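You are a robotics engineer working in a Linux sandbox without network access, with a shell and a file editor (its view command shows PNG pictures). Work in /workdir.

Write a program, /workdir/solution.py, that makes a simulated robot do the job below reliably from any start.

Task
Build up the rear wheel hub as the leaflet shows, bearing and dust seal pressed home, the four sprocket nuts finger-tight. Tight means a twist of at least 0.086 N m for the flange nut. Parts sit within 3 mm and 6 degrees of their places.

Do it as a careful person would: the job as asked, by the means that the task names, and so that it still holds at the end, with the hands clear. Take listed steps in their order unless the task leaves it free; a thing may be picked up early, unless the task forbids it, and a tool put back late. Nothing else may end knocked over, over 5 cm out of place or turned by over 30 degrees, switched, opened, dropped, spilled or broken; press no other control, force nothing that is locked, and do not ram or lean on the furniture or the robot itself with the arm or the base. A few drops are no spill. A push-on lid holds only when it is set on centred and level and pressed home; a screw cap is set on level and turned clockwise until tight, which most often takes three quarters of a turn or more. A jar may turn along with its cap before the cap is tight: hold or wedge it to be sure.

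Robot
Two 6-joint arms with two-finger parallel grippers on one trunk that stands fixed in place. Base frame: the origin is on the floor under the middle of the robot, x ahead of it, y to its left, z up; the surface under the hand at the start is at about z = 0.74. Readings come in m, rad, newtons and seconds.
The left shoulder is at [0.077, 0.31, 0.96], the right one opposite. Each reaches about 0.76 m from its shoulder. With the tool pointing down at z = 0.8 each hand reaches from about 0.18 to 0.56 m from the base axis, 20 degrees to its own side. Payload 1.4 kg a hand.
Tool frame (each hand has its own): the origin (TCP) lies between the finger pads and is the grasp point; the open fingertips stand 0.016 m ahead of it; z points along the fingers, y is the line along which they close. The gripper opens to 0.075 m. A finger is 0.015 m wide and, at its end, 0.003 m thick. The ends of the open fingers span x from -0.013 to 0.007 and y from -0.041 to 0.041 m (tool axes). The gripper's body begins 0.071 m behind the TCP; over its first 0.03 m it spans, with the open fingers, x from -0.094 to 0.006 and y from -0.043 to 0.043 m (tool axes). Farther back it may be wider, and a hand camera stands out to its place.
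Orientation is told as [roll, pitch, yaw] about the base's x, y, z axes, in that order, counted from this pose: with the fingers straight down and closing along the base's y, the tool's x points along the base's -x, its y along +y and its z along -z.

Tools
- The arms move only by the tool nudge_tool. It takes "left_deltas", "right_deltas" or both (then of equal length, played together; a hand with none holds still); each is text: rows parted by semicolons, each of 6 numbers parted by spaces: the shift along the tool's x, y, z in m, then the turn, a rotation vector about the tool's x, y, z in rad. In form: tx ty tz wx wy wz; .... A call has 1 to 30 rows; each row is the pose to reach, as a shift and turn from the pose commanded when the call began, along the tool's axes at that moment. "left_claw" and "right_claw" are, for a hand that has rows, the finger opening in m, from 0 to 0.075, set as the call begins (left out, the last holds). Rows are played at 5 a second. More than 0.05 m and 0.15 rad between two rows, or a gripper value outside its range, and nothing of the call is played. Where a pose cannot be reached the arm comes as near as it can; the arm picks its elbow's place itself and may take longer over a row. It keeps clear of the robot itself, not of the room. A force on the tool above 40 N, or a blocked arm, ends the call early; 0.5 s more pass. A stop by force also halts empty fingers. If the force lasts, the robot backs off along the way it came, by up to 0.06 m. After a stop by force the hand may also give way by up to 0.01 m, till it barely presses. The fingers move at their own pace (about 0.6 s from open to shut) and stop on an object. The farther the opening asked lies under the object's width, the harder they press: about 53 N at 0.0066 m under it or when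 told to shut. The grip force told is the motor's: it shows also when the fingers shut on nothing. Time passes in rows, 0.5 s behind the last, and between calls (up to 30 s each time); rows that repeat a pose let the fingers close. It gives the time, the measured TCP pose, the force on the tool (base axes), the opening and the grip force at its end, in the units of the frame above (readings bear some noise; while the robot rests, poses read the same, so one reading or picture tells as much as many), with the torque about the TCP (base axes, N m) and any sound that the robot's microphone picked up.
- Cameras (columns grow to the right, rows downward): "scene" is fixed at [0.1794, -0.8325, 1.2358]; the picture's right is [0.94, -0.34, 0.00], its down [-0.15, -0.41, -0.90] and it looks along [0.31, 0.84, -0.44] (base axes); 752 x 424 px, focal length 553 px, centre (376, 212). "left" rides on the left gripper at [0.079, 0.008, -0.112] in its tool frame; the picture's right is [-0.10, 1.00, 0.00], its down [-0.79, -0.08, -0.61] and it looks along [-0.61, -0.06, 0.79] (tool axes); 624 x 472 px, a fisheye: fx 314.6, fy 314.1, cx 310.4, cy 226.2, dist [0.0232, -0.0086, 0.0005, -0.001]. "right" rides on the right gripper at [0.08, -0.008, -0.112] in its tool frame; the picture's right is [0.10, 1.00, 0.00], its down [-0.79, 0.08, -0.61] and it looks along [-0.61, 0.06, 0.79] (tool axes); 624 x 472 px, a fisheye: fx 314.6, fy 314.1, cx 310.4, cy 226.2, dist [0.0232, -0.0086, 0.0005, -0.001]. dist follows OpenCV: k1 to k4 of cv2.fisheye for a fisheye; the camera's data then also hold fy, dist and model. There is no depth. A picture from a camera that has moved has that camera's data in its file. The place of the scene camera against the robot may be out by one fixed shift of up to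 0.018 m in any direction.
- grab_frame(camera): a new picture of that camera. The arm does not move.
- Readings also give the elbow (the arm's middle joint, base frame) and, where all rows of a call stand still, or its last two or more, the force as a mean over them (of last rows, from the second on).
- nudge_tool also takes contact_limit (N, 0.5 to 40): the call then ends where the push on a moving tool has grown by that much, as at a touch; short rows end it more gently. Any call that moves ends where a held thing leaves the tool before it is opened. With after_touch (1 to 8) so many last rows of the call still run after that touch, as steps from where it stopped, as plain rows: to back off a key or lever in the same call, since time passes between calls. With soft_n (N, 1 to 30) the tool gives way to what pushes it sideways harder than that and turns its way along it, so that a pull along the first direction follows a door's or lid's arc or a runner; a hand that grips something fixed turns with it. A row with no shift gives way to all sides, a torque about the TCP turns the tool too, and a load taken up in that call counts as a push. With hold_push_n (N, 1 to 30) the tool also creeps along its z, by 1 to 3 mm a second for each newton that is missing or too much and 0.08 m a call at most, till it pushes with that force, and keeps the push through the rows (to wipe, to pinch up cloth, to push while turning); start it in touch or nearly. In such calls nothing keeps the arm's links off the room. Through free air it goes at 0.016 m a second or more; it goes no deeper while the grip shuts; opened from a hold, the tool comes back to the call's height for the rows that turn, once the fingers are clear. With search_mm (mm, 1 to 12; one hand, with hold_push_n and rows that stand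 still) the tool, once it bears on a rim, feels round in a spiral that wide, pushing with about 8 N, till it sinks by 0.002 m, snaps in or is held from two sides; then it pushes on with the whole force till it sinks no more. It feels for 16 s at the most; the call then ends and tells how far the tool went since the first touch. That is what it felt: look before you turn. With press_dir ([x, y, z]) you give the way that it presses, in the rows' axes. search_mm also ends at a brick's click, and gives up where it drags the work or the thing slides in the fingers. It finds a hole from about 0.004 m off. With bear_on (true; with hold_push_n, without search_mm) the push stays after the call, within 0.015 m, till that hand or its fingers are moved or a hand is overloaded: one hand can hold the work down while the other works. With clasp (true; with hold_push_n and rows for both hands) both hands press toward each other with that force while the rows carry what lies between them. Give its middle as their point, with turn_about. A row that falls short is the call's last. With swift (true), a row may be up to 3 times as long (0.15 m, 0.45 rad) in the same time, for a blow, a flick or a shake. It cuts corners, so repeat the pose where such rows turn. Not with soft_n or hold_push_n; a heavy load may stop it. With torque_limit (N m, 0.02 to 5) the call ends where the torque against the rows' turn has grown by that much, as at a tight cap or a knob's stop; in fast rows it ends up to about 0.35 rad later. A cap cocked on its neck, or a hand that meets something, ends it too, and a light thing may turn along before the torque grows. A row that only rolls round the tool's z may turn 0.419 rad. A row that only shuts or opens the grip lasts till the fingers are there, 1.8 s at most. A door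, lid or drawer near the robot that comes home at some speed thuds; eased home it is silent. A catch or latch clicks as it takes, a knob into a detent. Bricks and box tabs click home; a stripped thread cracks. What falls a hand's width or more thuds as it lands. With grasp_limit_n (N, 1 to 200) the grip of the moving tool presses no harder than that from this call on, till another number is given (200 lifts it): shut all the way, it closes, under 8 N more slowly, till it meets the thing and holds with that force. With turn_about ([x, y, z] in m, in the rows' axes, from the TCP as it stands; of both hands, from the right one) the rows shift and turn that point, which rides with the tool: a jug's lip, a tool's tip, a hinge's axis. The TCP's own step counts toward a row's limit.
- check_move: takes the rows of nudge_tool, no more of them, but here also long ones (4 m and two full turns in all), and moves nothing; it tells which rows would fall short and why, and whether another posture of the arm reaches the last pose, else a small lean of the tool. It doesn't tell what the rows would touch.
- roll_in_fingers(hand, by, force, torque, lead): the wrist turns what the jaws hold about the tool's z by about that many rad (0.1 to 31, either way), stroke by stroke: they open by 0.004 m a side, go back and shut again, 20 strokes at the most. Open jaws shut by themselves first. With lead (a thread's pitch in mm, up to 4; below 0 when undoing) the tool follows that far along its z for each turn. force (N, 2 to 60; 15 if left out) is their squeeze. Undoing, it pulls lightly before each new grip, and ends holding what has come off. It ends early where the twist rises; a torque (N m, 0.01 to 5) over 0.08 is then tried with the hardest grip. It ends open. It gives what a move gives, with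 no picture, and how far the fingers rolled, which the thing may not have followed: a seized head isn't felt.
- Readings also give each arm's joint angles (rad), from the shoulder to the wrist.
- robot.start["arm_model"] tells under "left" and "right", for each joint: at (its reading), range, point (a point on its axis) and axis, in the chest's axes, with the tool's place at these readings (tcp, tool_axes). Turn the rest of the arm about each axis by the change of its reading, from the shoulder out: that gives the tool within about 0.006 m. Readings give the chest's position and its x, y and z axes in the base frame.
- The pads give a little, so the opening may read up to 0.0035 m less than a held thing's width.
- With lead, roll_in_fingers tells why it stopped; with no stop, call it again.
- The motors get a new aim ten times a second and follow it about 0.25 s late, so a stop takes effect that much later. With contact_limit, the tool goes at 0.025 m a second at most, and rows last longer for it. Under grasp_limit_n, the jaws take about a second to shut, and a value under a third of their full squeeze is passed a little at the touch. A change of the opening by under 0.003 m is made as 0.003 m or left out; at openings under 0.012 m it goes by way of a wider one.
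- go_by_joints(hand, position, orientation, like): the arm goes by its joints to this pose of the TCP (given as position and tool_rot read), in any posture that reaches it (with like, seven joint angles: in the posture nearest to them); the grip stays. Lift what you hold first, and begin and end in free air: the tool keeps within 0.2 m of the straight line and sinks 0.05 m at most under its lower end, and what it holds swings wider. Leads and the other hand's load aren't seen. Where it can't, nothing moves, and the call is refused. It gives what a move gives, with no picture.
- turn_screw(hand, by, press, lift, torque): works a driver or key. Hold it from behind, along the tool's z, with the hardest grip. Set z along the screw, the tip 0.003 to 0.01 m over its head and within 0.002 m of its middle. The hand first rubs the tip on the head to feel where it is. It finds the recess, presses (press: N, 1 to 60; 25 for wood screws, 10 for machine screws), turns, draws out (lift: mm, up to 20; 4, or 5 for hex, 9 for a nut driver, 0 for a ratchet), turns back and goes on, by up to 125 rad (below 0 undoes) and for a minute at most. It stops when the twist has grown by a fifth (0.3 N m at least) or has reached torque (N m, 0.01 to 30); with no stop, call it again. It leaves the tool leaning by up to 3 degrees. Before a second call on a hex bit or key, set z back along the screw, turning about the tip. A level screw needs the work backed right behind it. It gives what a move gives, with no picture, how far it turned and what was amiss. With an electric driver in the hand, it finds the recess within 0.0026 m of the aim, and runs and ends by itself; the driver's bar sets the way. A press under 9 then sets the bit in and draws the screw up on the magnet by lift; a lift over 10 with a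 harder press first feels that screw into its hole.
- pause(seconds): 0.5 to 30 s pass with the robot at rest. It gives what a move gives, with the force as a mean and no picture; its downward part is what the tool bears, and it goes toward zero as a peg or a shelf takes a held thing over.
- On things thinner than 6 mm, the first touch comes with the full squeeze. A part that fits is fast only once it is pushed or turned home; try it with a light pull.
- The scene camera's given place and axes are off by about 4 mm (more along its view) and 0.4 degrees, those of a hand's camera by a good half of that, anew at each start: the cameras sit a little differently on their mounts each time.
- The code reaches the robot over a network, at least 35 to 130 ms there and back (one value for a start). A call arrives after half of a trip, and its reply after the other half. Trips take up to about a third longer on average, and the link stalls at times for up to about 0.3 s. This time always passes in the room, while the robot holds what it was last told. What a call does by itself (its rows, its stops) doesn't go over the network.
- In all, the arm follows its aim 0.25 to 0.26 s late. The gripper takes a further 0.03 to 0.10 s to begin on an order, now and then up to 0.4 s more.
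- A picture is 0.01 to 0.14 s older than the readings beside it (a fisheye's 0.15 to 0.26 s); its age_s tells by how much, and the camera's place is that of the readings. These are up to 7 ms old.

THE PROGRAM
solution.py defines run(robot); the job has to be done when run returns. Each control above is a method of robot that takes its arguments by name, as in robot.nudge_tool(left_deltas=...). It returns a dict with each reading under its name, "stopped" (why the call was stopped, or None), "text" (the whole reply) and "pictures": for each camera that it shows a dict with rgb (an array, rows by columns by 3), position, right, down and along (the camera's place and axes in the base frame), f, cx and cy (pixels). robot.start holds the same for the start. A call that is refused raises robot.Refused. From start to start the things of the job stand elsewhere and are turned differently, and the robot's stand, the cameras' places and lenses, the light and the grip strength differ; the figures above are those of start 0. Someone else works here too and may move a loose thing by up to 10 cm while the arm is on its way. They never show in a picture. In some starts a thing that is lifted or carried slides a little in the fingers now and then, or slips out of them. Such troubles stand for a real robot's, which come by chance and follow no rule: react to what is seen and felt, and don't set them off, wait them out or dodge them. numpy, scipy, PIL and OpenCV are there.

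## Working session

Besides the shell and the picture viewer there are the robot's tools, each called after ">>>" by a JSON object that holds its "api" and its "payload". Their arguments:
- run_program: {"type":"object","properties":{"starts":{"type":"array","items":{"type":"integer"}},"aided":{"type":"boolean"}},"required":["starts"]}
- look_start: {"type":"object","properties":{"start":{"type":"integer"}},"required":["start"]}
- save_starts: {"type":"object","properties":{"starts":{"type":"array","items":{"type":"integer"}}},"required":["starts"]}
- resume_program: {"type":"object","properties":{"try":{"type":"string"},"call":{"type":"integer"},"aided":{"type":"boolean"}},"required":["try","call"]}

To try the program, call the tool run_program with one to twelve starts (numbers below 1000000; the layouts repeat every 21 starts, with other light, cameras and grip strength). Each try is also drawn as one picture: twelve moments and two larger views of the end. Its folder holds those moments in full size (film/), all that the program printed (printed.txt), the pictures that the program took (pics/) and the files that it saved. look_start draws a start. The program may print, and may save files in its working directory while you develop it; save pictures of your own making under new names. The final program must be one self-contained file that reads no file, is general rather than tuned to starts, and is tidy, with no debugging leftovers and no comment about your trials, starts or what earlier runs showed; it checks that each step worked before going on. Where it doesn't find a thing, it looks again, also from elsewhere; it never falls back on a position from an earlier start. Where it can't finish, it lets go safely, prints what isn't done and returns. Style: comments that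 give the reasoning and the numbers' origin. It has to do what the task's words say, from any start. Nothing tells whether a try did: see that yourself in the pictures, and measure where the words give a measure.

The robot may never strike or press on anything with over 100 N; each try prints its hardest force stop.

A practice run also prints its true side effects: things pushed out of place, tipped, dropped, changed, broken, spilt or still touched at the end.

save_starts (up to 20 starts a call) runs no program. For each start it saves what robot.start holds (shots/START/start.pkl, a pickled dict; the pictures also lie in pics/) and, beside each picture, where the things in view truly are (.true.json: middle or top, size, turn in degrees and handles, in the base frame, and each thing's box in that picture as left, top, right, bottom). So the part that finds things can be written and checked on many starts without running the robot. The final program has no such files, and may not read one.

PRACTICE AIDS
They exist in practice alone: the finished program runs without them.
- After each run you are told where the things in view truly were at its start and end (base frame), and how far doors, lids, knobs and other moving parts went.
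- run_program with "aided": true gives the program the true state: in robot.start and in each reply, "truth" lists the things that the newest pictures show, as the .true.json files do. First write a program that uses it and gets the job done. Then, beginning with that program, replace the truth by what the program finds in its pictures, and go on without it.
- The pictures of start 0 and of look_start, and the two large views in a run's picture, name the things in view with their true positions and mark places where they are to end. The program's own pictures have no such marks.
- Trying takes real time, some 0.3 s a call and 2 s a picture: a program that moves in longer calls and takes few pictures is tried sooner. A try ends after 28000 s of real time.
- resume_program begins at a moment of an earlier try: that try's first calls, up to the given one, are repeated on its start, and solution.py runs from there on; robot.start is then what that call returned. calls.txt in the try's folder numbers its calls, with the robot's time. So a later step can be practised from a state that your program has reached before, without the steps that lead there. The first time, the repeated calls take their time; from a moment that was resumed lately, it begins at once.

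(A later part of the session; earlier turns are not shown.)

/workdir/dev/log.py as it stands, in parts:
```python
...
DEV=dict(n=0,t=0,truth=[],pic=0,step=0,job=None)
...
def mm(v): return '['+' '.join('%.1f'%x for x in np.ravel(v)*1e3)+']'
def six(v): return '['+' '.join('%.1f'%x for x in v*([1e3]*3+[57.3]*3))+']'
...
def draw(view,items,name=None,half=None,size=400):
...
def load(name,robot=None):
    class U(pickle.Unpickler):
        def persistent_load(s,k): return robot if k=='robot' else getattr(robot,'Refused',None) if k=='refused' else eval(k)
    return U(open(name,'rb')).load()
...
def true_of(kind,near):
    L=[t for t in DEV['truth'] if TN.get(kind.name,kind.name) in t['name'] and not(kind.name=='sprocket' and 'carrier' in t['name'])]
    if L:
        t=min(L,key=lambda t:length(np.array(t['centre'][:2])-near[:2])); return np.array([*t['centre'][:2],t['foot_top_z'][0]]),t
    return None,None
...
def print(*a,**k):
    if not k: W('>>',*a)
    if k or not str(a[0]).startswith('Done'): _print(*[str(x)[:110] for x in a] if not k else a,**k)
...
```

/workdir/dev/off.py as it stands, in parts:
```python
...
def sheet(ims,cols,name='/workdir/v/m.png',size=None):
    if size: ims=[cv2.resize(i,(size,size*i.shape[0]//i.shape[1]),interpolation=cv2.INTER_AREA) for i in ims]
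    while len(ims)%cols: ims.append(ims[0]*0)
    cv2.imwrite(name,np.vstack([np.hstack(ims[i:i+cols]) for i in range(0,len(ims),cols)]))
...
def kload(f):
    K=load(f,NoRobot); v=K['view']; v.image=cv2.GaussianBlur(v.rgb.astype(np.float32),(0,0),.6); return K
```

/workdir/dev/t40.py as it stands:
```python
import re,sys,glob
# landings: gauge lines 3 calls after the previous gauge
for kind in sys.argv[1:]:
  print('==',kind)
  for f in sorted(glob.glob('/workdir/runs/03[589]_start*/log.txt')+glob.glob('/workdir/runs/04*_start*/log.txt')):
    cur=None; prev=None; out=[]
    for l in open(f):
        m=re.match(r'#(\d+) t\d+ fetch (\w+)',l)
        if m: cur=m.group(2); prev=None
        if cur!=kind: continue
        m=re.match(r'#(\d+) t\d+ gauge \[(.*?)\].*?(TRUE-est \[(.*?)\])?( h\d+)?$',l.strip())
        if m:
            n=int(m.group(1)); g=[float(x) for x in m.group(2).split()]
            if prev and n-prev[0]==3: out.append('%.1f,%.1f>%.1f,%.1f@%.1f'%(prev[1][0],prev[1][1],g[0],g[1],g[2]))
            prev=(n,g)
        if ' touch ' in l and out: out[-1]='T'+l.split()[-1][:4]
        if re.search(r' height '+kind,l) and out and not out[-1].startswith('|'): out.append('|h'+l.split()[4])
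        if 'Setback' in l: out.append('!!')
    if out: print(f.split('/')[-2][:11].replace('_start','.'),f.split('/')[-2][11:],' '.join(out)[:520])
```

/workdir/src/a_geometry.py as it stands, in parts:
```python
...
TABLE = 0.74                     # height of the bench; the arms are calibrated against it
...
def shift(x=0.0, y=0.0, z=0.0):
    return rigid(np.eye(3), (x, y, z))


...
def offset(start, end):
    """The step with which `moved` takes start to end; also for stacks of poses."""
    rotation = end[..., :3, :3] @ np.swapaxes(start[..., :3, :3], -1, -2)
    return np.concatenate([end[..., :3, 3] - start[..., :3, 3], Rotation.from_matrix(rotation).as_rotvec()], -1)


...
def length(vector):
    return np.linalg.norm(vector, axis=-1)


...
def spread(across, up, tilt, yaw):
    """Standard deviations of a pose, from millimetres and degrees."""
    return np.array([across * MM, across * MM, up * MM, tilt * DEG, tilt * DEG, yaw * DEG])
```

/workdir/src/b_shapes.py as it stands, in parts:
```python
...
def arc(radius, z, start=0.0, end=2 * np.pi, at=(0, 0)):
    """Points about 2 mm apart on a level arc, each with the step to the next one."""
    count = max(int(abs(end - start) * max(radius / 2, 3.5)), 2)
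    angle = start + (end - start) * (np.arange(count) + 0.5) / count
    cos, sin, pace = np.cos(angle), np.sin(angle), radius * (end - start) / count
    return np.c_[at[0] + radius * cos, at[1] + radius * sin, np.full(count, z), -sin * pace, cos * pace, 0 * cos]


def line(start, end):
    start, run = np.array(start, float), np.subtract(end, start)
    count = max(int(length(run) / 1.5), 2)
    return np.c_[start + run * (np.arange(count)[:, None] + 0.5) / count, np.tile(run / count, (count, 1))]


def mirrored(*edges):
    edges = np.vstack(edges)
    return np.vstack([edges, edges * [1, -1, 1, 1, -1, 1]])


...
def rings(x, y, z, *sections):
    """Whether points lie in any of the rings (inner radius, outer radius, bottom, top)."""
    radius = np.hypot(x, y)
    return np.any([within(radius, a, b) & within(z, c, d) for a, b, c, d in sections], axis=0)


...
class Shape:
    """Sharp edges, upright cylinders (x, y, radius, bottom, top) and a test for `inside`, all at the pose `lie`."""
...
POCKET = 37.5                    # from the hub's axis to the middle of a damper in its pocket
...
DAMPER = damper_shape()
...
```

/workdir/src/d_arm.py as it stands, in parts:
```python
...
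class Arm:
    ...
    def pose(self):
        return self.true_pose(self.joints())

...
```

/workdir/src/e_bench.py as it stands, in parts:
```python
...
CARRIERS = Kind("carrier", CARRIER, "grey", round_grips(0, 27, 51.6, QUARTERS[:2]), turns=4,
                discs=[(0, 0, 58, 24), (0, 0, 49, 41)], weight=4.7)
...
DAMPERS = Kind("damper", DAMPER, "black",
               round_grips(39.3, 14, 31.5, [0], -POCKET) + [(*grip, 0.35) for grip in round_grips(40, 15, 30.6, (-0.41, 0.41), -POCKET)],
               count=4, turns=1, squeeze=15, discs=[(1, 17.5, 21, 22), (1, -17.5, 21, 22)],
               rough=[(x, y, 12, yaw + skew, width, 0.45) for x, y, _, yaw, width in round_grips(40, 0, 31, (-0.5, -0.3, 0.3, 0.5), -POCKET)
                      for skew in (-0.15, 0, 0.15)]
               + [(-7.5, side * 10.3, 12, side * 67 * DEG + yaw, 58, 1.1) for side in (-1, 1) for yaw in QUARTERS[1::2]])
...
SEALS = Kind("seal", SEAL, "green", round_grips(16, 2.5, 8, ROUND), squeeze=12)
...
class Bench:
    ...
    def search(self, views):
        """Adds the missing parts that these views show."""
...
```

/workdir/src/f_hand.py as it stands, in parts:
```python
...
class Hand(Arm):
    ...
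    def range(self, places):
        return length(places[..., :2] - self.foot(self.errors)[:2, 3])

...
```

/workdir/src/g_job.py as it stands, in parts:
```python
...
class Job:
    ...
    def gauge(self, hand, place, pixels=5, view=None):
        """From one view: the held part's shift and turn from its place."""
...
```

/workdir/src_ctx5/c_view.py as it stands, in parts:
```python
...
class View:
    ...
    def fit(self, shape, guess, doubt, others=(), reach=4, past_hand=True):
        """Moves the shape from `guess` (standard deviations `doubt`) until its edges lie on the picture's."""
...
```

```bash
cd /workdir; python dev/t40.py tube bearing damper carrier sprocket nut | grep -E '^==|^038' | cut -c1-430
```

```text
== tube
038.0  T-1.8 0.3,0.5>4.7,-0.7@49.8 -0.1,-0.2>2.3,-0.7@41.9 |h-1.1
038.1  T-1.5 0.6,-0.3>1.8,0.9@43.1 |h3.5
038.10  T-0.7 -0.1,-0.2>-0.2,-0.3@39.0 |h2.6
038.13  T-1.5 0.5,0.2>0.3,0.1@40.5 |h2.0
038.14  T0.52 0.5,-0.0>-0.5,0.1@40.1 |h3.6
038.2  T0.54 -0.4,-0.7>-0.2,-0.2@43.1 |h0.4
038.3  T0.64 -0.2,0.2>-0.1,-0.6@35.4 |h0.3
038.4  T-0.6 0.1,-0.3>0.7,-0.1@37.6 |h3.4 !! !! !! !! !! !! !!
== bearing
038.0  T-0.3 0.1,0.2>0.9,1.1@60.4 0.2,0.5>0.8,0.7@58.3 |h0.5
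038.1  T-0.2 0.2,-0.1>-0.2,-0.2@57.9 |h1.9
038.10  T-0.2 0.3,0.4>0.4,0.5@57.9 |h1.3
038.13  T-0.5 0.4,-0.6>1.6,1.9@61.3 -0.1,0.5>0.9,2.2@57.8 |h1.9
038.14  T-0.8 0.2,0.5>0.3,-0.0@58.4 |h0.9
038.2  T-0.4 -0.0,-0.1>0.4,0.0@59.4 |h1.1
038.3  T-0.0 0.1,0.1>0.5,2.0@60.9 -0.2,-0.2>0.7,1.0@60.7 0.1,-0.2>2.0,1.9@60.7 -0.0,-0.3>1.5,1.4@61.8 -0.3,-0.2>2.8,2.5@61.0 -0.0,0.0>1.6,1.2@61.8 !! T-0.4 -0.0,0.5>0.5,0.2@57.4 |h0.2
== damper
038.0  -0.2,-0.8>-0.2,-1.5@49.4 -0.3,-0.2>0.3,1.2@49.5 -0.7,-0.7>-0.5,-0.9@54.8 -0.2,0.6>0.6,0.9@55.4
038.1  -0.1,-0.4>-0.3,-0.8@50.3 -0.5,-0.1>-0.6,2.5@51.2 -0.4,-0.4>-0.3,1.3@50.4 -0.3,0.2>1.1,0.9@50.4
038.10  -0.2,0.5>-0.7,-1.2@52.1 0.1,0.1>0.3,0.8@55.5 0.8,0.3>-0.4,-1.6@51.1 -0.5,0.3>0.3,1.7@52.7
038.13  0.6,0.5>0.2,0.5@55.8 -0.1,0.5>0.9,0.7@58.4 -0.0,0.2>0.6,1.5@56.0 0.1,-0.0>0.5,1.6@57.2 0.9,0.4>1.8,-0.2@59.0 -0.2,0.5>0.9,0.1@57.7 -0.7,0.2>1.2,-0.6@58.7 !! 0.6,0.7>0.3,1.3@53.2 -0.2,0.0>-0.7,1.9@57.3 -0.2,0.1>-0.9,1.7@58.3 0.2,-0.2>-0.5,1.1@56.4 0.5,0.0>-0.1,2.9@57.7 0.6,-0.0>-1.3,2.4@58.0 0.4,-0.5>-0.8,0.7@58.4 !! -0.3,0.1>-0.4,0.6@57.7 0.3,-0.5>-0.6,1.4@57.3 -0.1,-0.0>-2.3,2.1@57.6 0.1,0.0>-1.1,1.2@58.0 -0.1,0.5>-1.
038.14  -0.2,0.4>-0.2,1.3@51.0 0.1,-0.3>0.5,0.2@56.8 0.2,0.3>0.3,0.2@57.6 0.3,-0.7>-0.8,1.0@53.0 0.1,0.3>0.1,1.3@50.2 0.3,0.7>0.2,-1.6@51.9
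038.2  0.0,-0.4>1.2,1.9@54.4 0.1,-0.0>-0.2,2.6@51.8 0.1,0.3>0.1,1.5@50.3 0.4,-0.2>0.4,-2.4@48.6
038.3  -0.0,0.5>0.1,1.7@49.6 -0.2,-0.3>-0.2,1.9@48.8 -0.4,-0.2>0.7,0.1@57.6 0.3,-0.2>1.0,-0.1@57.5 -0.3,-0.1>-0.4,-1.6@50.7 0.9,0.1>1.6,-1.6@48.7
== carrier
038.0  !! 0.1,0.3>-0.1,0.1@45.5 |h0.0
038.1  0.1,-0.4>-1.2,-0.3@45.5 |h-0.8
038.10  0.8,0.4>1.0,-0.4@45.6 |h0.4
038.13  0.2,-0.3>-0.5,0.1@45.6 |h-0.2 !! !! !! !!
038.14  -0.1,-0.1>1.1,-0.0@45.6 |h0.7
038.2  -0.2,-1.0>-0.1,0.8@45.6 |h-0.5
038.3  -0.1,-0.5>0.3,0.3@55.8 0.3,0.1>0.1,0.9@45.4 |h0.3
== sprocket
038.0  -0.2,-0.1>0.7,1.0@41.8 -0.4,0.3>0.7,0.8@36.1 |h0.6
038.1  0.2,0.3>0.0,-0.4@35.7 |h0.4
038.10  0.3,-0.8>0.3,-0.7@36.2 |h0.2
038.13  0.2,-0.2>0.4,0.0@36.8 |h0.4
038.14  0.0,1.0>-0.7,-0.1@37.8 |h0.5
038.2  !! !! !! -0.5,0.3>-3.5,0.5@40.0 0.4,-0.5>-2.2,0.4@36.4 |h-0.1
038.3  !! !! !! !! !! !! !!
== nut
038.0  T-2.0 -0.2,0.3>0.2,-0.8@37.9 |h8.5 T-0.6 0.4,-0.3>-0.9,-0.6@38.6 |h7.3 T1.25 0.0,0.7>0.8,-0.0@37.5 |h9.9 T-0.4 0.5,-0.1>0.4,-0.5@39.2 |h8.5
038.1  T1.43 0.1,-0.6>0.2,-0.2@39.0 |h8.7 T3.2 0.5,-0.2>0.5,0.8@38.5 |h8.7 T1.92 0.5,0.2>0.3,-0.3@38.4 |h8.3 T1.91 0.1,0.1>0.3,-0.0@37.8 |h8.2
038.10  T-0.5 -0.3,0.1>0.0,-0.1@38.4 |h8.3 T-0.7 -0.2,-0.5>0.2,0.1@38.5 |h8.4 T-1.6 -0.7,-0.3>0.4,-0.1@38.8 |h8.2 T-1.9 0.1,-0.2>0.0,-0.5@38.1 |h8.6
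038.13  T-1.6 -0.1,-0.6>0.1,0.2@38.6 |h8.8 T1.21 0.2,-0.2>0.6,0.4@38.7 |h9.5 T-2.8 -0.3,0.6>0.0,0.0@38.3 |h9.0 T-1.1 0.3,0.7>0.1,1.0@38.9 |h8.2
038.14  T-1.9 0.2,0.9>0.3,-0.1@37.8 |h8.3 T-1.4 -0.4,-0.2>0.1,0.2@38.5 |h7.8 T-0.1 0.2,-0.5>0.0,0.6@38.7 |h8.3 T-2.8 0.5,0.2>-0.6,-0.2@39.8 |h8.4
038.2  T-2.0 0.3,-0.5>-0.0,-0.1@38.6 |h8.4 T-0.5 0.4,0.0>0.6,-0.3@38.8 |h7.9 !! T2.32 0.3,-0.7>0.7,0.3@38.6 |h9.5 T-0.1 -0.6,-1.1>-0.1,0.1@38.5 |h8.0
```

```bash
cd /workdir; awk '/Done: damper 1/{f=1} /Done: damper 3/{f=0} f' runs/038_start13/log.txt | grep -vE 'find|patch|miss|sight|stroke' | cut -c1-125 | awk '/gauge/{split($1,a,"#"); n=a[2]; if (n-p==3) print; p=n; next} {print}' | head -50; grep -E ' site ' runs/038_start*/log.txt | cut -c1-100
```

```text
#279 t459 >> Done: damper 1
#279 t459 CHECKPOINT 5
#280 t460 ferry damper left lean 0.77 cost 2.70 [699.4 182.2] -> [540.0 -80.0]
#295 t482 grip w31.0 m 0.76 off [-0.1 0.3 -0.0 -0.5 0.3 2.1]
#304 t497 fetch damper right lean 0.28 cost 0.40 [539.5 -80.1] -> [486.2 -184.2]
#322 t525 grip w31.7 m 0.80 off [0.7 -1.3 3.6 -0.6 -0.0 2.2]
#326 t531   held m 0.56 slid [-1.1 0.7 -1.5 -1.4 -1.9 0.4]
#333 t540 gauge [0.9 0.7 58.4 -0.2 -0.6 1.2] m 0.63 0.71 w31.2 TRUE-est [-0.5 -0.1 0.8] h22
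#342 t551 gauge [0.6 1.5 56.0 -4.1 0.6 0.3] m 0.64 0.70 w31.4 TRUE-est [0.1 0.6 -3.9] h30
#346 t556   held m 0.51 slid [0.3 -0.0 -0.1 -0.0 -0.5 -0.0]
#348 t558   held m 0.54 slid [0.1 -0.1 -0.1 -0.0 -0.1 0.0]
#351 t562 gauge [0.5 1.6 57.2 -1.8 0.1 0.9] m 0.61 0.67 w31.4 TRUE-est [-0.3 -0.6 -3.1] h28
#353 t564   held m 0.47 slid [0.2 -0.7 0.2 -1.4 -0.9 -0.4]
#355 t567   held m 0.51 slid [-0.1 -0.2 -0.1 -0.5 0.2 -0.0]
#357 t569   held m 0.53 slid [-0.0 -0.3 -0.1 -0.4 0.2 0.1]
#364 t578 gauge [1.8 -0.2 59.0 -0.4 -0.3 0.2] m 0.61 0.68 w31.4 TRUE-est [-0.2 -0.2 -0.9] h25
#371 t586 gauge [0.9 0.1 57.7 -1.3 -0.5 0.1] m 0.60 0.68 w31.4 TRUE-est [0.1 0.6 -2.6] h27
#373 t589   held m 0.53 slid [0.2 -0.3 0.0 -0.7 -0.5 -0.2]
#375 t592   held m 0.49 slid [0.2 0.1 -0.1 -0.2 -0.6 -0.5]
#377 t594   held m 0.52 slid [0.2 -0.1 -0.1 -0.1 -0.3 0.0]
#379 t596   held m 0.51 slid [0.1 -0.2 -0.2 0.1 -0.1 0.3]
#382 t600   held m 0.52 slid [0.2 -0.0 -0.2 0.0 -0.1 -0.1]
#382 t600 gauge [1.2 -0.6 58.7 -0.2 -0.8 -0.0] m 0.52 0.69 w31.4 TRUE-est [0.0 0.4 0.4] h23
#382 t600 >> Setback: the damper doesn't go in
#387 t607   held m 0.50 slid [0.0 -0.3 -0.1 -0.2 -0.1 0.0]
#396 t621 identify damper [562.5 -400.0] -> 0 [202. 160. -75. -40. -46. -26.] [0.84, 0.81, 0.3, 0.38, 0.36, 0.39] TRUE ('[4.5
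#396 t621 fetch damper right lean 0.00 cost 0.12 [562.7 -400.0] -> [487.2 -236.6]
#410 t642 grip w31.9 m 0.77 off [0.3 1.5 0.6 -0.1 0.5 -4.4]
#427 t665 gauge [0.3 1.3 53.2 -2.9 -0.3 -0.3] m 0.59 0.65 w31.7 TRUE-est [-1.0 -1.4 0.9] h28
#437 t680 press 3 False [4.5 2.9 18.1 0.9 -1.8 0.0]
#438 t682 press 6 False [4.6 2.0 17.5 0.8 -1.9 -0.2]
#440 t683 tips 18.92
#450 t694 press 4.5 False [0.7 -1.3 -0.3 -0.7 -0.2 -0.3]
#451 t696 press 9 False [1.1 -1.8 -1.5 -0.9 -0.4 -0.3]
#453 t697 tips 0.361
#455 t700 >> Done: damper 2
#455 t700 CHECKPOINT 6
#456 t700 ferry damper left lean 0.00 cost 2.00 [482.9 263.2] -> [460.0 80.0]
#467 t717 grip w32.2 m 0.79 off [0.5 1.0 0.3 0.5 0.6 -5.0]
#476 t732 fetch damper right lean 0.35 cost 0.46 [459.2 80.0] -> [434.4 -240.6]
#490 t754 grip w31.4 m 0.71 off [0.2 1.1 2.1 0.2 0.4 -2.1]
#505 t775 gauge [-0.7 1.9 57.3 0.9 0.7 0.1] m 0.74 0.71 w31.4 TRUE-est [-2.0 1.6 1.5] h24
#512 t784 gauge [-0.9 1.7 58.3 0.4 0.4 1.0] m 0.73 0.70 w31.4 TRUE-est [-2.3 1.1 1.6] h23
#523 t797 gauge [-0.5 1.1 56.4 -4.4 -1.4 0.4] m 0.71 0.69 w31.4 TRUE-est [-2.0 1.4 0.3] h28
#528 t804 gauge [-0.1 2.9 57.7 0.3 0.4 1.0] m 0.70 0.67 w31.4 TRUE-est [-3.3 1.9 2.1] h23
#535 t813 gauge [-1.3 2.4 58.0 0.5 0.2 0.9] m 0.78 0.66 w31.4 TRUE-est [-3.1 2.8 1.8] h23
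#542 t822 gauge [-0.8 0.7 58.4 -1.3 -0.3 0.2] m 0.71 0.66 w31.4 TRUE-est [-3.5 2.0 2.3] h24
#542 t822 >> Setback: the damper doesn't go in
#556 t842 identify damper [580.0 -400.0] -> 0 [184. 136. -49. -42. -16. -29.] [0.81, 0.8, 0.36, 0.37, 0.43, 0.37] TRUE ('[4.0
#556 t842 fetch damper right lean 0.28 cost 0.38 [578.8 -399.9] -> [434.7 -239.4]
runs/038_start0/log.txt:#57 t107 site [ 0.375 -0.025] 1.999 [ 0.51  -0.076]
runs/038_start1/log.txt:#57 t106 site [ 0.375 -0.03 ] 0.2953 [0.508 0.034]
runs/038_start10/log.txt:#57 t110 site [ 0.38  -0.035] 2.632 [ 0.547 -0.056]
runs/038_start13/log.txt:#56 t106 site [ 0.465 -0.205] 9.154 [0.672 0.014]
runs/038_start14/log.txt:#57 t110 site [ 0.375 -0.025] 0.1167 [ 0.433 -0.028]
runs/038_start2/log.txt:#57 t105 site [ 0.42  -0.085] 4.421 [ 0.55  -0.054]
runs/038_start3/log.txt:#57 t111 site [ 0.46  -0.175] 8.348 [0.655 0.055]
runs/038_start3/log.txt:#88 t207 site [ 0.46  -0.175] 5.681 [ 0.645 -0.006]
runs/038_start4/log.txt:#57 t115 site [ 0.445 -0.155] 3.483 [ 0.5   -0.126]
```

```bash
cd /workdir; cat > dev/t41.py <<'E'
import re,sys,glob
kind=sys.argv[1]
for f in sorted(glob.glob('/workdir/runs/%s_start*/log.txt'%sys.argv[2])):
    cur=None; out=[]
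    def flush():
        if out and len(out)>2: print(f.split('/')[-2][9:],out[0],out[1],'n%d'%(len(out)-2),out[2],out[-1])
    for l in open(f):
        m=re.match(r'#(\d+) t\d+ (fetch|ferry|drag) (\w+) (\w+) lean (\S+)',l)
        if m: flush(); cur=m.group(3) if m.group(2)=='fetch' else None; out=['#%s %s%s'%(m.group(1),m.group(4)[0],m.group(5))] if cur==kind else []
        if cur!=kind: continue
        m=re.search(r'grip (w\S+) m (\S+) off \[(.*?)\]',l)
        if m: out.append('%s m%s [%s]'%(m.group(1),m.group(2),' '.join(m.group(3).split()[:3])))
        m=re.search(r'gauge .*m (\S+) \S+ w.*TRUE-est (\[.*?\]) (h\d+)',l)
        if m: out.append('m'+m.group(1)+m.group(2)+m.group(3))
    flush()
E
python dev/t41.py damper 038
```

```text
0 #204 l0.00 w31.8 m0.45 [1.1 0.2 0.5] n7 m0.66[-0.1 1.6 1.1]h22 m0.68[-0.1 1.5 1.7]h23
0 #249 l0.00 w32.2 m0.73 [0.7 1.7 0.3] n7 m0.63[-1.3 2.1 2.2]h23 m0.73[-0.5 2.1 1.6]h24
0 #295 l0.00 w32.3 m0.66 [0.3 -2.0 0.5] n7 m0.68[1.8 1.4 1.7]h23 m0.68[1.9 1.6 1.3]h26
0 #341 l0.28 w31.4 m0.79 [0.3 1.1 1.0] n6 m0.65[1.5 1.6 -2.4]h28 m0.70[1.0 1.1 0.7]h23
1 #179 l0.00 w33.3 m0.79 [1.1 -0.3 0.8] n3 m0.65[-0.3 1.5 2.4]h23 m0.68[-0.7 0.9 2.8]h22
1 #217 l0.00 w33.3 m0.72 [1.3 0.5 1.0] n5 m0.66[1.3 1.5 2.5]h23 m0.58[0.5 3.1 -0.2]h28
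1 #259 l0.21 w31.1 m0.38 [0.5 -1.9 0.3] n5 m0.48[-1.8 1.4 -0.2]h24 m0.59[-1.3 1.2 0.6]h23
1 #324 l0.00 w33.7 m0.73 [1.7 -0.5 1.2] n5 m0.67[-1.9 -1.0 2.4]h23 m0.44[-2.2 -1.1 0.7]h29
10 #205 l0.00 w33.1 m0.80 [1.1 -1.0 2.7] n3 m0.74[-1.7 0.5 1.9]h24 m0.65[-2.0 0.6 -0.3]h29
10 #242 l0.00 w32.2 m0.75 [0.7 1.7 1.0] n4 m0.66[-0.5 2.9 1.7]h22 m0.59[-0.4 2.3 2.4]h23
10 #284 l0.14 w31.9 m0.39 [0.9 0.4 1.0] n6 m0.48[-0.9 0.6 0.8]h23 m0.50[-0.1 1.6 0.2]h26
10 #348 l0.14 w31.9 m0.35 [0.4 -0.0 3.1] n5 m0.69[-3.6 0.3 1.9]h24 m0.65[-3.1 1.0 2.5]h23
13 #236 r0.35 w31.2 m0.38 [0.9 3.1 1.0] n6 m0.58[-1.3 -1.1 0.3]h23 m0.65[-0.6 -1.8 -2.9]h29
13 #304 r0.28 w31.7 m0.80 [0.7 -1.3 3.6] n26 m0.56[-0.8 -0.2 -2.0]h26 m0.52[0.0 0.4 0.4]h23
13 #396 r0.00 w31.9 m0.77 [0.3 1.5 0.6] n7 m0.68[-0.8 -1.2 2.7]h22 m0.59[-1.0 -1.4 0.9]h28
13 #476 r0.35 w31.4 m0.71 [0.2 1.1 2.1] n22 m0.72[-1.9 0.9 1.8]h23 m0.71[-3.5 2.0 2.3]h24
13 #556 r0.28 w31.7 m0.71 [0.4 0.9 3.2] n21 m0.74[-2.1 1.4 1.8]h23 m0.74[-2.8 1.2 2.3]h23
13 #690 r0.00 w31.7 m0.76 [0.5 -1.3 0.0] n3 m0.74[-1.3 0.6 2.2]h23 m0.63[-1.5 0.9 0.9]h27
14 #244 r0.00 w32.0 m0.44 [1.1 0.5 1.6] n3 m0.62[0.4 0.3 0.9]h24 m0.72[-0.4 0.3 1.1]h24
14 #285 l0.00 w32.2 m0.76 [0.7 2.0 0.8] n13 m0.72[0.9 0.2 2.2]h23 m0.71[0.6 0.2 -0.1]h28
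14 #366 l0.07 w31.7 m0.72 [0.4 1.5 1.4] n6 m0.67[-0.8 1.0 2.4]h22 m0.66[-0.7 0.7 2.8]h23
14 #430 l0.07 w32.0 m0.35 [0.8 0.8 3.3] n5 m0.64[-1.1 0.7 1.1]h23 m0.67[-1.3 1.6 1.2]h24
2 #211 l0.00 w31.7 m0.76 [0.4 1.1 -1.6] n4 m0.70[1.1 -0.1 2.4]h23 m0.73[1.0 -0.3 2.6]h23
2 #252 l0.28 w31.7 m0.68 [0.5 0.8 2.8] n3 m0.67[-0.3 1.2 2.0]h23 m0.64[-0.3 2.1 2.1]h24
2 #328 r0.00 w33.3 m0.78 [1.1 -0.8 1.5] n4 m0.73[0.1 -0.6 2.4]h23 m0.70[-0.1 -0.2 1.9]h24
2 #392 l0.35 w30.8 m0.38 [-0.5 2.8 -1.4] n7 m0.66[-1.1 2.0 0.5]h24 m0.71[-0.6 2.4 1.5]h23
3 #315 r0.00 w31.9 m0.38 [1.0 -1.3 1.0] n5 m0.62[0.1 -0.4 1.2]h22 m0.69[-0.5 -0.0 1.5]h23
3 #378 r0.28 w31.3 m0.78 [0.1 0.1 0.0] n3 m0.69[-2.1 0.9 1.9]h23 m0.65[-2.3 1.1 2.1]h23
3 #439 r0.35 w31.3 m0.45 [0.8 1.6 2.3] n15 m0.61[0.3 -1.0 0.7]h22 m0.73[-1.3 -1.9 1.3]h23
3 #526 r0.28 w29.7 m0.85 [1.1 -0.3 1.4] n7 m0.83[-2.0 -0.0 1.6]h23 m0.82[-2.4 0.8 1.4]h24
```

```bash
cd /workdir; ls runs/038_start13/k | grep gauge | sed -n '1,200p' | tr '\n' ' ' | cut -c1-1500; cat > dev/t42.py <<'E'
from off import *
ims=[]
for f in sys.argv[1:]:
    K=kload(f); v=K['view']; DEV['truth']=K['truth']; base=K['base']; fit=K['fit']; part=K['held']
    b,_=true_of(base.kind,base.pose[:3,3]); p,t=true_of(part.kind,fit.pose[:3,3]+b-base.pose[:3,3]); d=(p-b)-(fit.pose[:3,3]-base.pose[:3,3])
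    ray=fit.pose[:3,3]-v.eye; print(f[-28:],mm(d),'along %.1f'%(d@ray/length(ray)*1e3),'across %.1f'%(1e3*length(np.cross(d,ray))/length(ray)),'range %.0f'%(1e3*length(ray)),'base z %.1f'%((base.pose[2,3]-TABLE)*1e3),t['size'])
    free=v.fit(part.shape,fit.pose,spread(5,5,3,3),[],reach=3); print('   free',six(offset(fit.pose,free.pose)),'%.2f %.2f'%(fit.match,free.match))
    a=draw(v,[(part.shape,fit.pose)],size=760); ims.append((255*(a/255.)**.6).astype(np.uint8))
sheet(ims,2)
E
cd dev; python t42.py ../runs/038_start13/k/0535_gauge.pkl ../runs/038_start3/k/$(ls ../runs/038_start3/k | grep gauge | awk '$0>"0545"' | head -1)
```

```text
0138_gauge.pkl 0140_gauge.pkl 0143_gauge.pkl 0145_gauge.pkl 0148_gauge.pkl 0171_gauge.pkl 0173_gauge.pkl 0176_gauge.pkl 0178_gauge.pkl 0180_gauge.pkl 0182_gauge.pkl 0185_gauge.pkl 0187_gauge.pkl 0189_gauge.pkl 0191_gauge.pkl 0194_gauge.pkl 0253_gauge.pkl 0255_gauge.pkl 0257_gauge.pkl 0259_gauge.pkl 0261_gauge.pkl 0264_gauge.pkl 0326_gauge.pkl 0328_gauge.pkl 0330_gauge.pkl 0333_gauge.pkl 0335_gauge.pkl 0337_gauge.pkl 0339_gauge.pkl 0342_gauge.pkl 0344_gauge.pkl 0346_gauge.pkl 0348_gauge.pkl 0351_gauge.pkl 0353_gauge.pkl 0355_gauge.pkl 0357_gauge.pkl 0359_gauge.pkl 0361_gauge.pkl 0364_gauge.pkl 0366_gauge.pkl 0368_gauge.pkl 0371_gauge.pkl 0373_gauge.pkl 0375_gauge.pkl 0377_gauge.pkl 0379_gauge.pkl 0382_gauge.pkl 0414_gauge.pkl 0416_gauge.pkl 0418_gauge.pkl 0420_gauge.pkl 0422_gauge.pkl 0424_gauge.pkl 0427_gauge.pkl 0494_gauge.pkl 0496_gauge.pkl 0498_gauge.pkl 0500_gauge.pkl 0502_gauge.pkl 0505_gauge.pkl 0507_gauge.pkl 0509_gauge.pkl 0512_gauge.pkl 0514_gauge.pkl 0516_gauge.pkl 0518_gauge.pkl 0520_gauge.pkl 0523_gauge.pkl 0525_gauge.pkl 0528_gauge.pkl 0530_gauge.pkl 0532_gauge.pkl 0535_gauge.pkl 0537_gauge.pkl 0539_gauge.pkl 0542_gauge.pkl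 0572_gauge.pkl 0574_gauge.pkl 0576_gauge.pkl 0578_gauge.pkl 0580_gauge.pkl 0583_gauge.pkl 0585_gauge.pkl 0587_gauge.pkl 0590_gauge.pkl 0592_gauge.pkl 0594_gauge.pkl 0597_gauge.pkl 0599_gauge.pkl 0601_gauge.pkl 0603_gauge.pkl 0605_gauge.pkl 0608_gauge.pkl 0610_gauge.pkl 0612_gauge.pkl 0614_gauge.pkl 0617_gauge.pkl 0710_gauge.pkl 0712_gauge.pkl 
038_start13/k/0535_gauge.pkl [-3.1 2.8 1.8] along -4.5 across 1.0 range 156 base z -0.2 [0.035, 0.074, 0.022]
   free [-0.4 0.4 0.3 0.2 0.0 -0.0] 0.78 0.74
/038_start3/k/0545_gauge.pkl [-2.0 0.3 1.1] along -2.2 across 0.7 range 173 base z 0.5 [0.035, 0.074, 0.022]
   free [0.4 -0.1 -0.3 -0.2 -0.1 -0.0] 0.82 0.84
```

View /workdir/v/m.png

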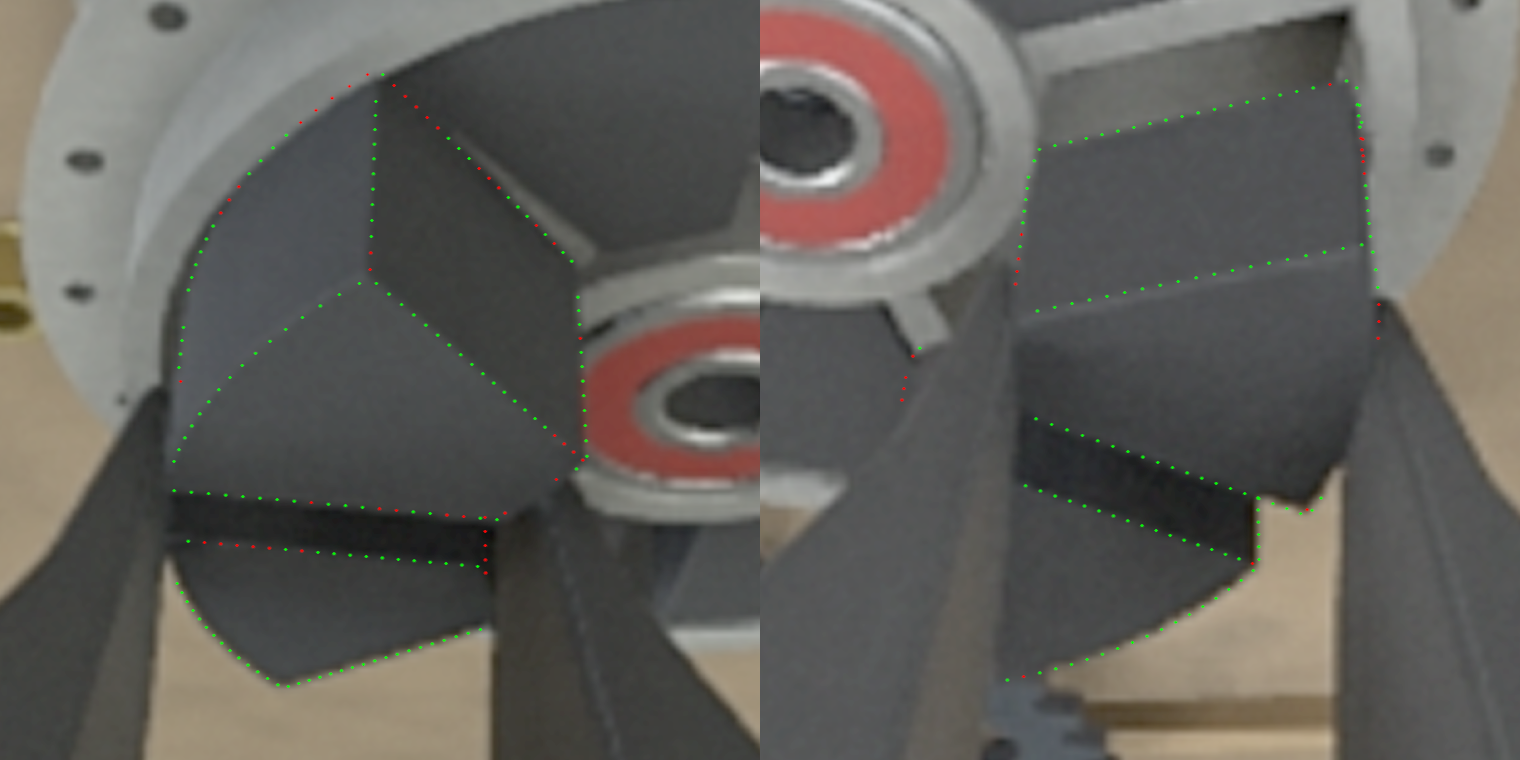

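```bash
cd /workdir/dev; sed -n 1,60p ../src/b_shapes.py | sed -n 4,62p; cat > t43.py <<'E'
from off import *
def dshape(ct,cb,inner=24.7,outer=55.3,slot=4.55,end=2.85,top=22,zt=0,zb=0):
    def ring(c,z):
        i,o=inner+c,outer-c; span={r:(np.arcsin((slot+c)/r),np.pi/4-np.arcsin((end+c)/r)) for r in (i,o)}
        co=lambda r,k:(r*np.cos(span[r][k]),r*np.sin(span[r][k]),z)
        return [arc(i,z,*span[i]),arc(o,z,*span[o]),line(co(i,1),co(o,1))],line(co(i,0),co(o,0))
    a,s=ring(ct,top-zt); b,_=ring(cb,zb)
    span={r:(np.arcsin(slot/r),np.pi/4-np.arcsin(end/r)) for r in (inner,outer)}
    corner=lambda r,k,z:(r*np.cos(span[r][k]),r*np.sin(span[r][k]),z)
    edges=a+b+[s]+[line(corner(r,k,3),corner(r,k,top-1)) for r in span for k in (0,1)]
    c=max(ct,cb)
    def solid(x,y,z):
        x=x+POCKET
        return rings(x,y,z,(inner+c,outer-c,zb,top-zt))&((x-abs(y))/np.sqrt(2)>end+.3+c)&((abs(y)>slot+.3+c)|(z<2))
    return Shape([mirrored(*edges)-[POCKET,0,0,0,0,0]],solid)
data=[]
for d in sorted(glob.glob('/workdir/runs/038_start*')):
    last=None;n=0
    for f in sorted(glob.glob(d+'/k/*gauge.pkl')):
        if not 170<int(f.split('/')[-1][:4])<760: continue
        K=load(f,NoRobot)
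        if K['held'].kind is not DAMPERS: continue
        k=int(f.split('/')[-1][:4]); n=n+1 if last and k-last<6 else 0; last=k
        if n not in(0,1): continue
        K=kload(f); v=K['view']; DEV['truth']=K['truth']; base=K['base']; fit=K['fit']
        b,_=true_of(base.kind,base.pose[:3,3]); p,t=true_of(DAMPERS,fit.pose[:3,3]+b-base.pose[:3,3])
        if p is None: continue
        p[2]=np.mean(t['foot_top_z'])-.011
        data.append((v,fit.pose,p-b+base.pose[:3,3],[(q.shape,q.pose) for q in K['parts'] if q.fitted]))
print(len(data))
for name,S in [('now',DAMPER)]+[(str(a),dshape(*a[:2],zt=a[2],zb=a[3])) for a in [(.3,.3,0,0),(0,.6,0,0),(.6,0,0,0),(.3,.3,.3,.3),(0,0,.5,.5),(.2,.6,.2,.6),(.5,.5,0,0)]]:
    out=[]
    for v,P,true,oth in data:
        ray=P[:3,3]-v.eye; ray/=length(ray); G=shift(*ray*((true-P[:3,3])@ray))@P
        for _ in range(2): f=v.fit(S,G,spread(4,4,2,2),oth,reach=3); G=f.pose
        out.append(((true-f.pose[:3,3])@ray*1e3,f.match))
    out=np.array(out); print(name,'along mean %.2f sd %.2f med %.2f match %.3f'%(out[:,0].mean(),out[:,0].std(),np.median(out[:,0]),out[:,1].mean()))
E
python t43.py
```

```text
def arc(radius, z, start=0.0, end=2 * np.pi, at=(0, 0)):
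    """Points about 2 mm apart on a level arc, each with the step to the next one."""
    count = max(int(abs(end - start) * max(radius / 2, 3.5)), 2)
    angle = start + (end - start) * (np.arange(count) + 0.5) / count
    cos, sin, pace = np.cos(angle), np.sin(angle), radius * (end - start) / count
    return np.c_[at[0] + radius * cos, at[1] + radius * sin, np.full(count, z), -sin * pace, cos * pace, 0 * cos]


def line(start, end):
    start, run = np.array(start, float), np.subtract(end, start)
    count = max(int(length(run) / 1.5), 2)
    return np.c_[start + run * (np.arange(count)[:, None] + 0.5) / count, np.tile(run / count, (count, 1))]


def mirrored(*edges):
    edges = np.vstack(edges)
    return np.vstack([edges, edges * [1, -1, 1, 1, -1, 1]])


def repeated(times, *edges):
    edges = np.vstack(edges).reshape(-1, 3)
    return np.vstack([apply(turn(z=2 * np.pi * k / times), edges).reshape(-1, 6) for k in range(times)])


def within(value, low, high):
    # The margin keeps an edge from being hidden by the faces that meet in it.
    return (value > low + 0.25) & (value < high - 0.25)


def rings(x, y, z, *sections):
    """Whether points lie in any of the rings (inner radius, outer radius, bottom, top)."""
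    radius = np.hypot(x, y)
    return np.any([within(radius, a, b) & within(z, c, d) for a, b, c, d in sections], axis=0)


def folded(x, y):
    """Maps a shape with the symmetry of a square onto its first eighth."""
    return np.maximum(abs(x), abs(y)), np.minimum(abs(x), abs(y))


class Shape:
    """Sharp edges, upright cylinders (x, y, radius, bottom, top) and a test for `inside`, all at the pose `lie`."""

    def __init__(self, edges, solid, barrels=(), lie=np.eye(4)):
        self.sharp, self.solid, self.barrels, self.lie = np.vstack(edges), solid, barrels, lie
        self.points = apply(lie, self.sharp[:, :3] * MM)
        self.radius, self.height = length(self.points[:, :2]).max(), self.points[:, 2].max()

    def set_on_bench(self, rotation):
        """The rotation, with the shift that centres the turned shape and has it touch the bench."""
        points = apply(rotation, self.points)
        low, high = points.min(axis=0), points.max(axis=0)
        return shift(*-(low + high)[:2] / 2, -low[2]) @ rotation

    def contains(self, points):
        return self.solid(*np.moveaxis(apply(inverse(self.lie), points) / MM, -1, 0))
60
now along mean -3.10 sd 1.08 med -3.38 match 0.699
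(0.3, 0.3, 0, 0) along mean -1.25 sd 1.22 med -1.52 match 0.650
(0, 0.6, 0, 0) along mean -1.01 sd 0.78 med -1.01 match 0.664
(0.6, 0, 0, 0) along mean -1.45 sd 1.99 med -1.69 match 0.589
(0.3, 0.3, 0.3, 0.3) along mean -0.44 sd 1.08 med -0.57 match 0.639
(0, 0, 0.5, 0.5) along mean -1.79 sd 1.01 med -1.91 match 0.688
(0.2, 0.6, 0.2, 0.6) along mean 0.67 sd 0.79 med 0.61 match 0.638
(0.5, 0.5, 0, 0) along mean -0.01 sd 1.18 med 0.06 match 0.614
```

```bash
cd /workdir/dev; sed -i 's/for a in \[(.3,.3,0,0).*\]\]:/for a in [(0,0,0,1),(0,0,0,1.5),(0,0,0,2),(0,0,0,2.5),(0,.2,0,1.5),(0,0,.3,1.5),(0,.4,0,1),(0,.9,0,0)]]:/' t43.py; python t43.py
```

```text
60
now along mean -3.10 sd 1.08 med -3.38 match 0.699
(0, 0, 0, 1) along mean -2.25 sd 0.90 med -2.35 match 0.689
(0, 0, 0, 1.5) along mean -1.76 sd 1.02 med -1.94 match 0.678
(0, 0, 0, 2) along mean -1.22 sd 1.28 med -1.50 match 0.666
(0, 0, 0, 2.5) along mean -0.92 sd 1.36 med -1.04 match 0.655
(0, 0.2, 0, 1.5) along mean -1.02 sd 1.10 med -1.17 match 0.665
(0, 0, 0.3, 1.5) along mean -1.19 sd 1.15 med -1.42 match 0.671
(0, 0.4, 0, 1) along mean -0.71 sd 0.95 med -0.94 match 0.661
(0, 0.9, 0, 0) along mean 0.23 sd 0.79 med 0.20 match 0.635
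```

```bash
cd /workdir/dev; python - <<'E'
s=open('t43.py').read()
s=s.replace("def dshape(ct,cb,","def dshape(ct,cb,sc=1,").replace("return Shape([mirrored(*edges)-[POCKET,0,0,0,0,0]],solid)","return Shape([(mirrored(*edges)-[POCKET,0,11,0,0,0])*sc+[0,0,11,0,0,0]],lambda x,y,z:solid(x/sc,y/sc,(z-11)/sc+11))")
i=s.index("for name,S in"); j=s.index("\n",i)
s=s[:i]+"for name,S in [(str(a),dshape(**a)) for a in [dict(ct=0,cb=0,sc=.98),dict(ct=0,cb=.3,sc=.987),dict(ct=0,cb=0,sc=.985,zb=.7),dict(ct=0,cb=0,end=3.5),dict(ct=0,cb=0,end=3.3,inner=25,outer=55),dict(ct=0,cb=0,end=3.3,inner=25,outer=55,zb=.4,zt=.2),dict(ct=0,cb=0,end=3.3,inner=24.7,outer=55,zb=.4),dict(ct=0,cb=0,end=3.3,inner=25.2,outer=55.3,zb=.4)]]:"+s[j:]
open('t43.py','w').write(s)
E
python t43.py; grep -h "sight damper" ../runs/038_start*/log.txt | awk '{print $NF}' | sort -n | awk '{a[NR]=$1} END{print NR,a[int(NR*.1)],a[int(NR/2)],a[int(NR*.9)]}'
```

```text
60
{'ct': 0, 'cb': 0, 'sc': 0.98} along mean -0.34 sd 0.78 med -0.37 match 0.705
{'ct': 0, 'cb': 0.3, 'sc': 0.987} along mean -0.27 sd 0.75 med -0.32 match 0.688
{'ct': 0, 'cb': 0, 'sc': 0.985, 'zb': 0.7} along mean -0.44 sd 0.80 med -0.54 match 0.695
{'ct': 0, 'cb': 0, 'end': 3.5} along mean -1.55 sd 0.89 med -1.67 match 0.697
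{'ct': 0, 'cb': 0, 'end': 3.3, 'inner': 25, 'outer': 55} along mean -1.13 sd 0.99 med -1.23 match 0.705
{'ct': 0, 'cb': 0, 'end': 3.3, 'inner': 25, 'outer': 55, 'zb': 0.4, 'zt': 0.2} along mean -0.45 sd 0.84 med -0.50 match 0.701
{'ct': 0, 'cb': 0, 'end': 3.3, 'inner': 24.7, 'outer': 55, 'zb': 0.4} along mean -0.93 sd 0.86 med -0.94 match 0.700
{'ct': 0, 'cb': 0, 'end': 3.3, 'inner': 25.2, 'outer': 55.3, 'zb': 0.4} along mean -1.48 sd 0.86 med -1.52 match 0.703
53 -1.1 0.2 2.7
```

```bash
cd /workdir/dev; cat > t44.py <<'E'
exec(open('t43.py').read().split('data=[]')[0])
data=[]
for f in sorted(glob.glob('/workdir/runs/03[578]_start*/k/*.pkl')):
    if 'identify' not in f and 'gauge' not in f and 'height' not in f: continue
    k=int(f.split('/')[-1][:4])
    if k%4 and 'identify' not in f: continue
    try: K=load(f,NoRobot)
    except Exception: continue
    if 'identify' in f: L=[K['guess']] if K['sort'] is DAMPERS else []
    else: L=[q.pose for q in K['parts'] if q.kind is DAMPERS and not q.fitted and length(q.pose[:3,3]-K['view'].eye)<.27]
    if not L: continue
    K=kload(f); v=K['view']
    for P in L:
        f0=v.fit(DAMPER,P,spread(4,1,1,6),[],reach=5)
        if f0.match>.68 and f0.extent>250: data.append((v,f0.pose))
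    if len(data)>50: break
print(len(data))
for sc in (1,.99,.98,.97):
    S=dshape(0,0,sc); out=[]
    for v,G in data:
        for _ in range(3): f=v.fit(S,G,spread(8,8,.3,2),[],reach=3); G=f.pose
        out.append(((G[2,3]-TABLE)*1e3,f.match,length(G[:3,3]-v.eye)))
    out=np.array(out); print(sc,'z mean %.2f sd %.2f med %.2f match %.3f range %.2f'%(out[:,0].mean(),out[:,0].std(),np.median(out[:,0]),out[:,1].mean(),out[:,2].mean()))
E
python t44.py
```

```text
12
1 z mean -0.17 sd 1.24 med -0.22 match 0.844 range 0.26
0.99 z mean 1.92 sd 1.37 med 1.85 match 0.842 range 0.26
0.98 z mean 4.02 sd 1.51 med 3.90 match 0.843 range 0.26
0.97 z mean 6.12 sd 1.66 med 6.02 match 0.843 range 0.26
```

```bash
cd /workdir/dev; cat > t45.py <<'E'
from off import *
data=[]
for d in sorted(glob.glob('/workdir/runs/03[58]_start*')):
    n=0
    for f in sorted(glob.glob(d+'/k/*gauge.pkl'))[::-1][:260:2]:
        K=load(f,NoRobot)
        if K['held'].kind is CARRIERS: break
        if K['held'].kind is not SEALS or n>7: continue
        K=kload(f); v=K['view']; DEV['truth']=K['truth']; base=K['base']; fit=K['fit']
        b,_=true_of(base.kind,base.pose[:3,3]); p,t=true_of(SEALS,fit.pose[:3,3]+b-base.pose[:3,3])
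        if p is None: continue
        p[2]=np.mean(t['foot_top_z'])-.004; n+=1
        data.append((v,fit.pose,p-b+base.pose[:3,3],[(q.shape,q.pose) for q in K['parts'] if q.fitted],d[-7:]))
print(len(data))
def sb(i,o,z0,z1,ob=None,ib=None):
    ob=ob or o; ib=ib or i
    return Shape([arc(i,z1),arc(o,z1),arc(ob,z0),arc(ib,z0)],lambda x,y,z:rings(x,y,z,(max(i,ib),min(o,ob),z0,z1)),[(0,0,o,z0,z1)])
for a in [(11.85,19.7,0,6.5),(11.85,19.7,.75,7.25),(11.85,19.6,.5,7.5),(11.7,19.5,.75,7.25),(11.7,19.5,1.2,7.7),(11.7,19.5,0,8,18.8),(11.7,19.5,1.5,8)]:
    S=sb(*a); out=[]
    for v,P,true,oth,_ in data:
        G=P
        for _ in range(2): f=v.fit(S,G,spread(3,3,.5,2),oth,reach=3); G=f.pose
        ray=P[:3,3]-v.eye; ray/=length(ray); d=(true-f.pose[:3,3])*1e3; h=ray*[1,1,0]; h/=length(h)
        out.append((d@h,np.cross(h,d)[2],d[2],f.match))
    out=np.array(out); print(a,'fwd %.2f±%.2f side %.2f±%.2f z %.2f±%.2f'%tuple(np.c_[out.mean(0),out.std(0)][:3].ravel()),'match %.3f'%out[:,3].mean())
E
python t45.py
```

```text
59
(11.85, 19.7, 0, 6.5) fwd -0.43±0.92 side 0.33±0.66 z 0.68±0.73 match 0.778
(11.85, 19.7, 0.75, 7.25) fwd -0.40±0.92 side 0.33±0.65 z 1.39±0.73 match 0.777
(11.85, 19.6, 0.5, 7.5) fwd -0.37±0.95 side 0.33±0.66 z 1.44±0.73 match 0.735
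(11.7, 19.5, 0.75, 7.25) fwd 0.32±0.90 side 0.34±0.65 z 0.30±0.73 match 0.769
(11.7, 19.5, 1.2, 7.7) fwd 0.33±0.90 side 0.34±0.65 z 0.73±0.73 match 0.768
(11.7, 19.5, 0, 8, 18.8) fwd 0.65±0.84 side 0.36±0.64 z 0.62±0.83 match 0.710
(11.7, 19.5, 1.5, 8) fwd 0.34±0.90 side 0.34±0.65 z 1.01±0.73 match 0.768
```

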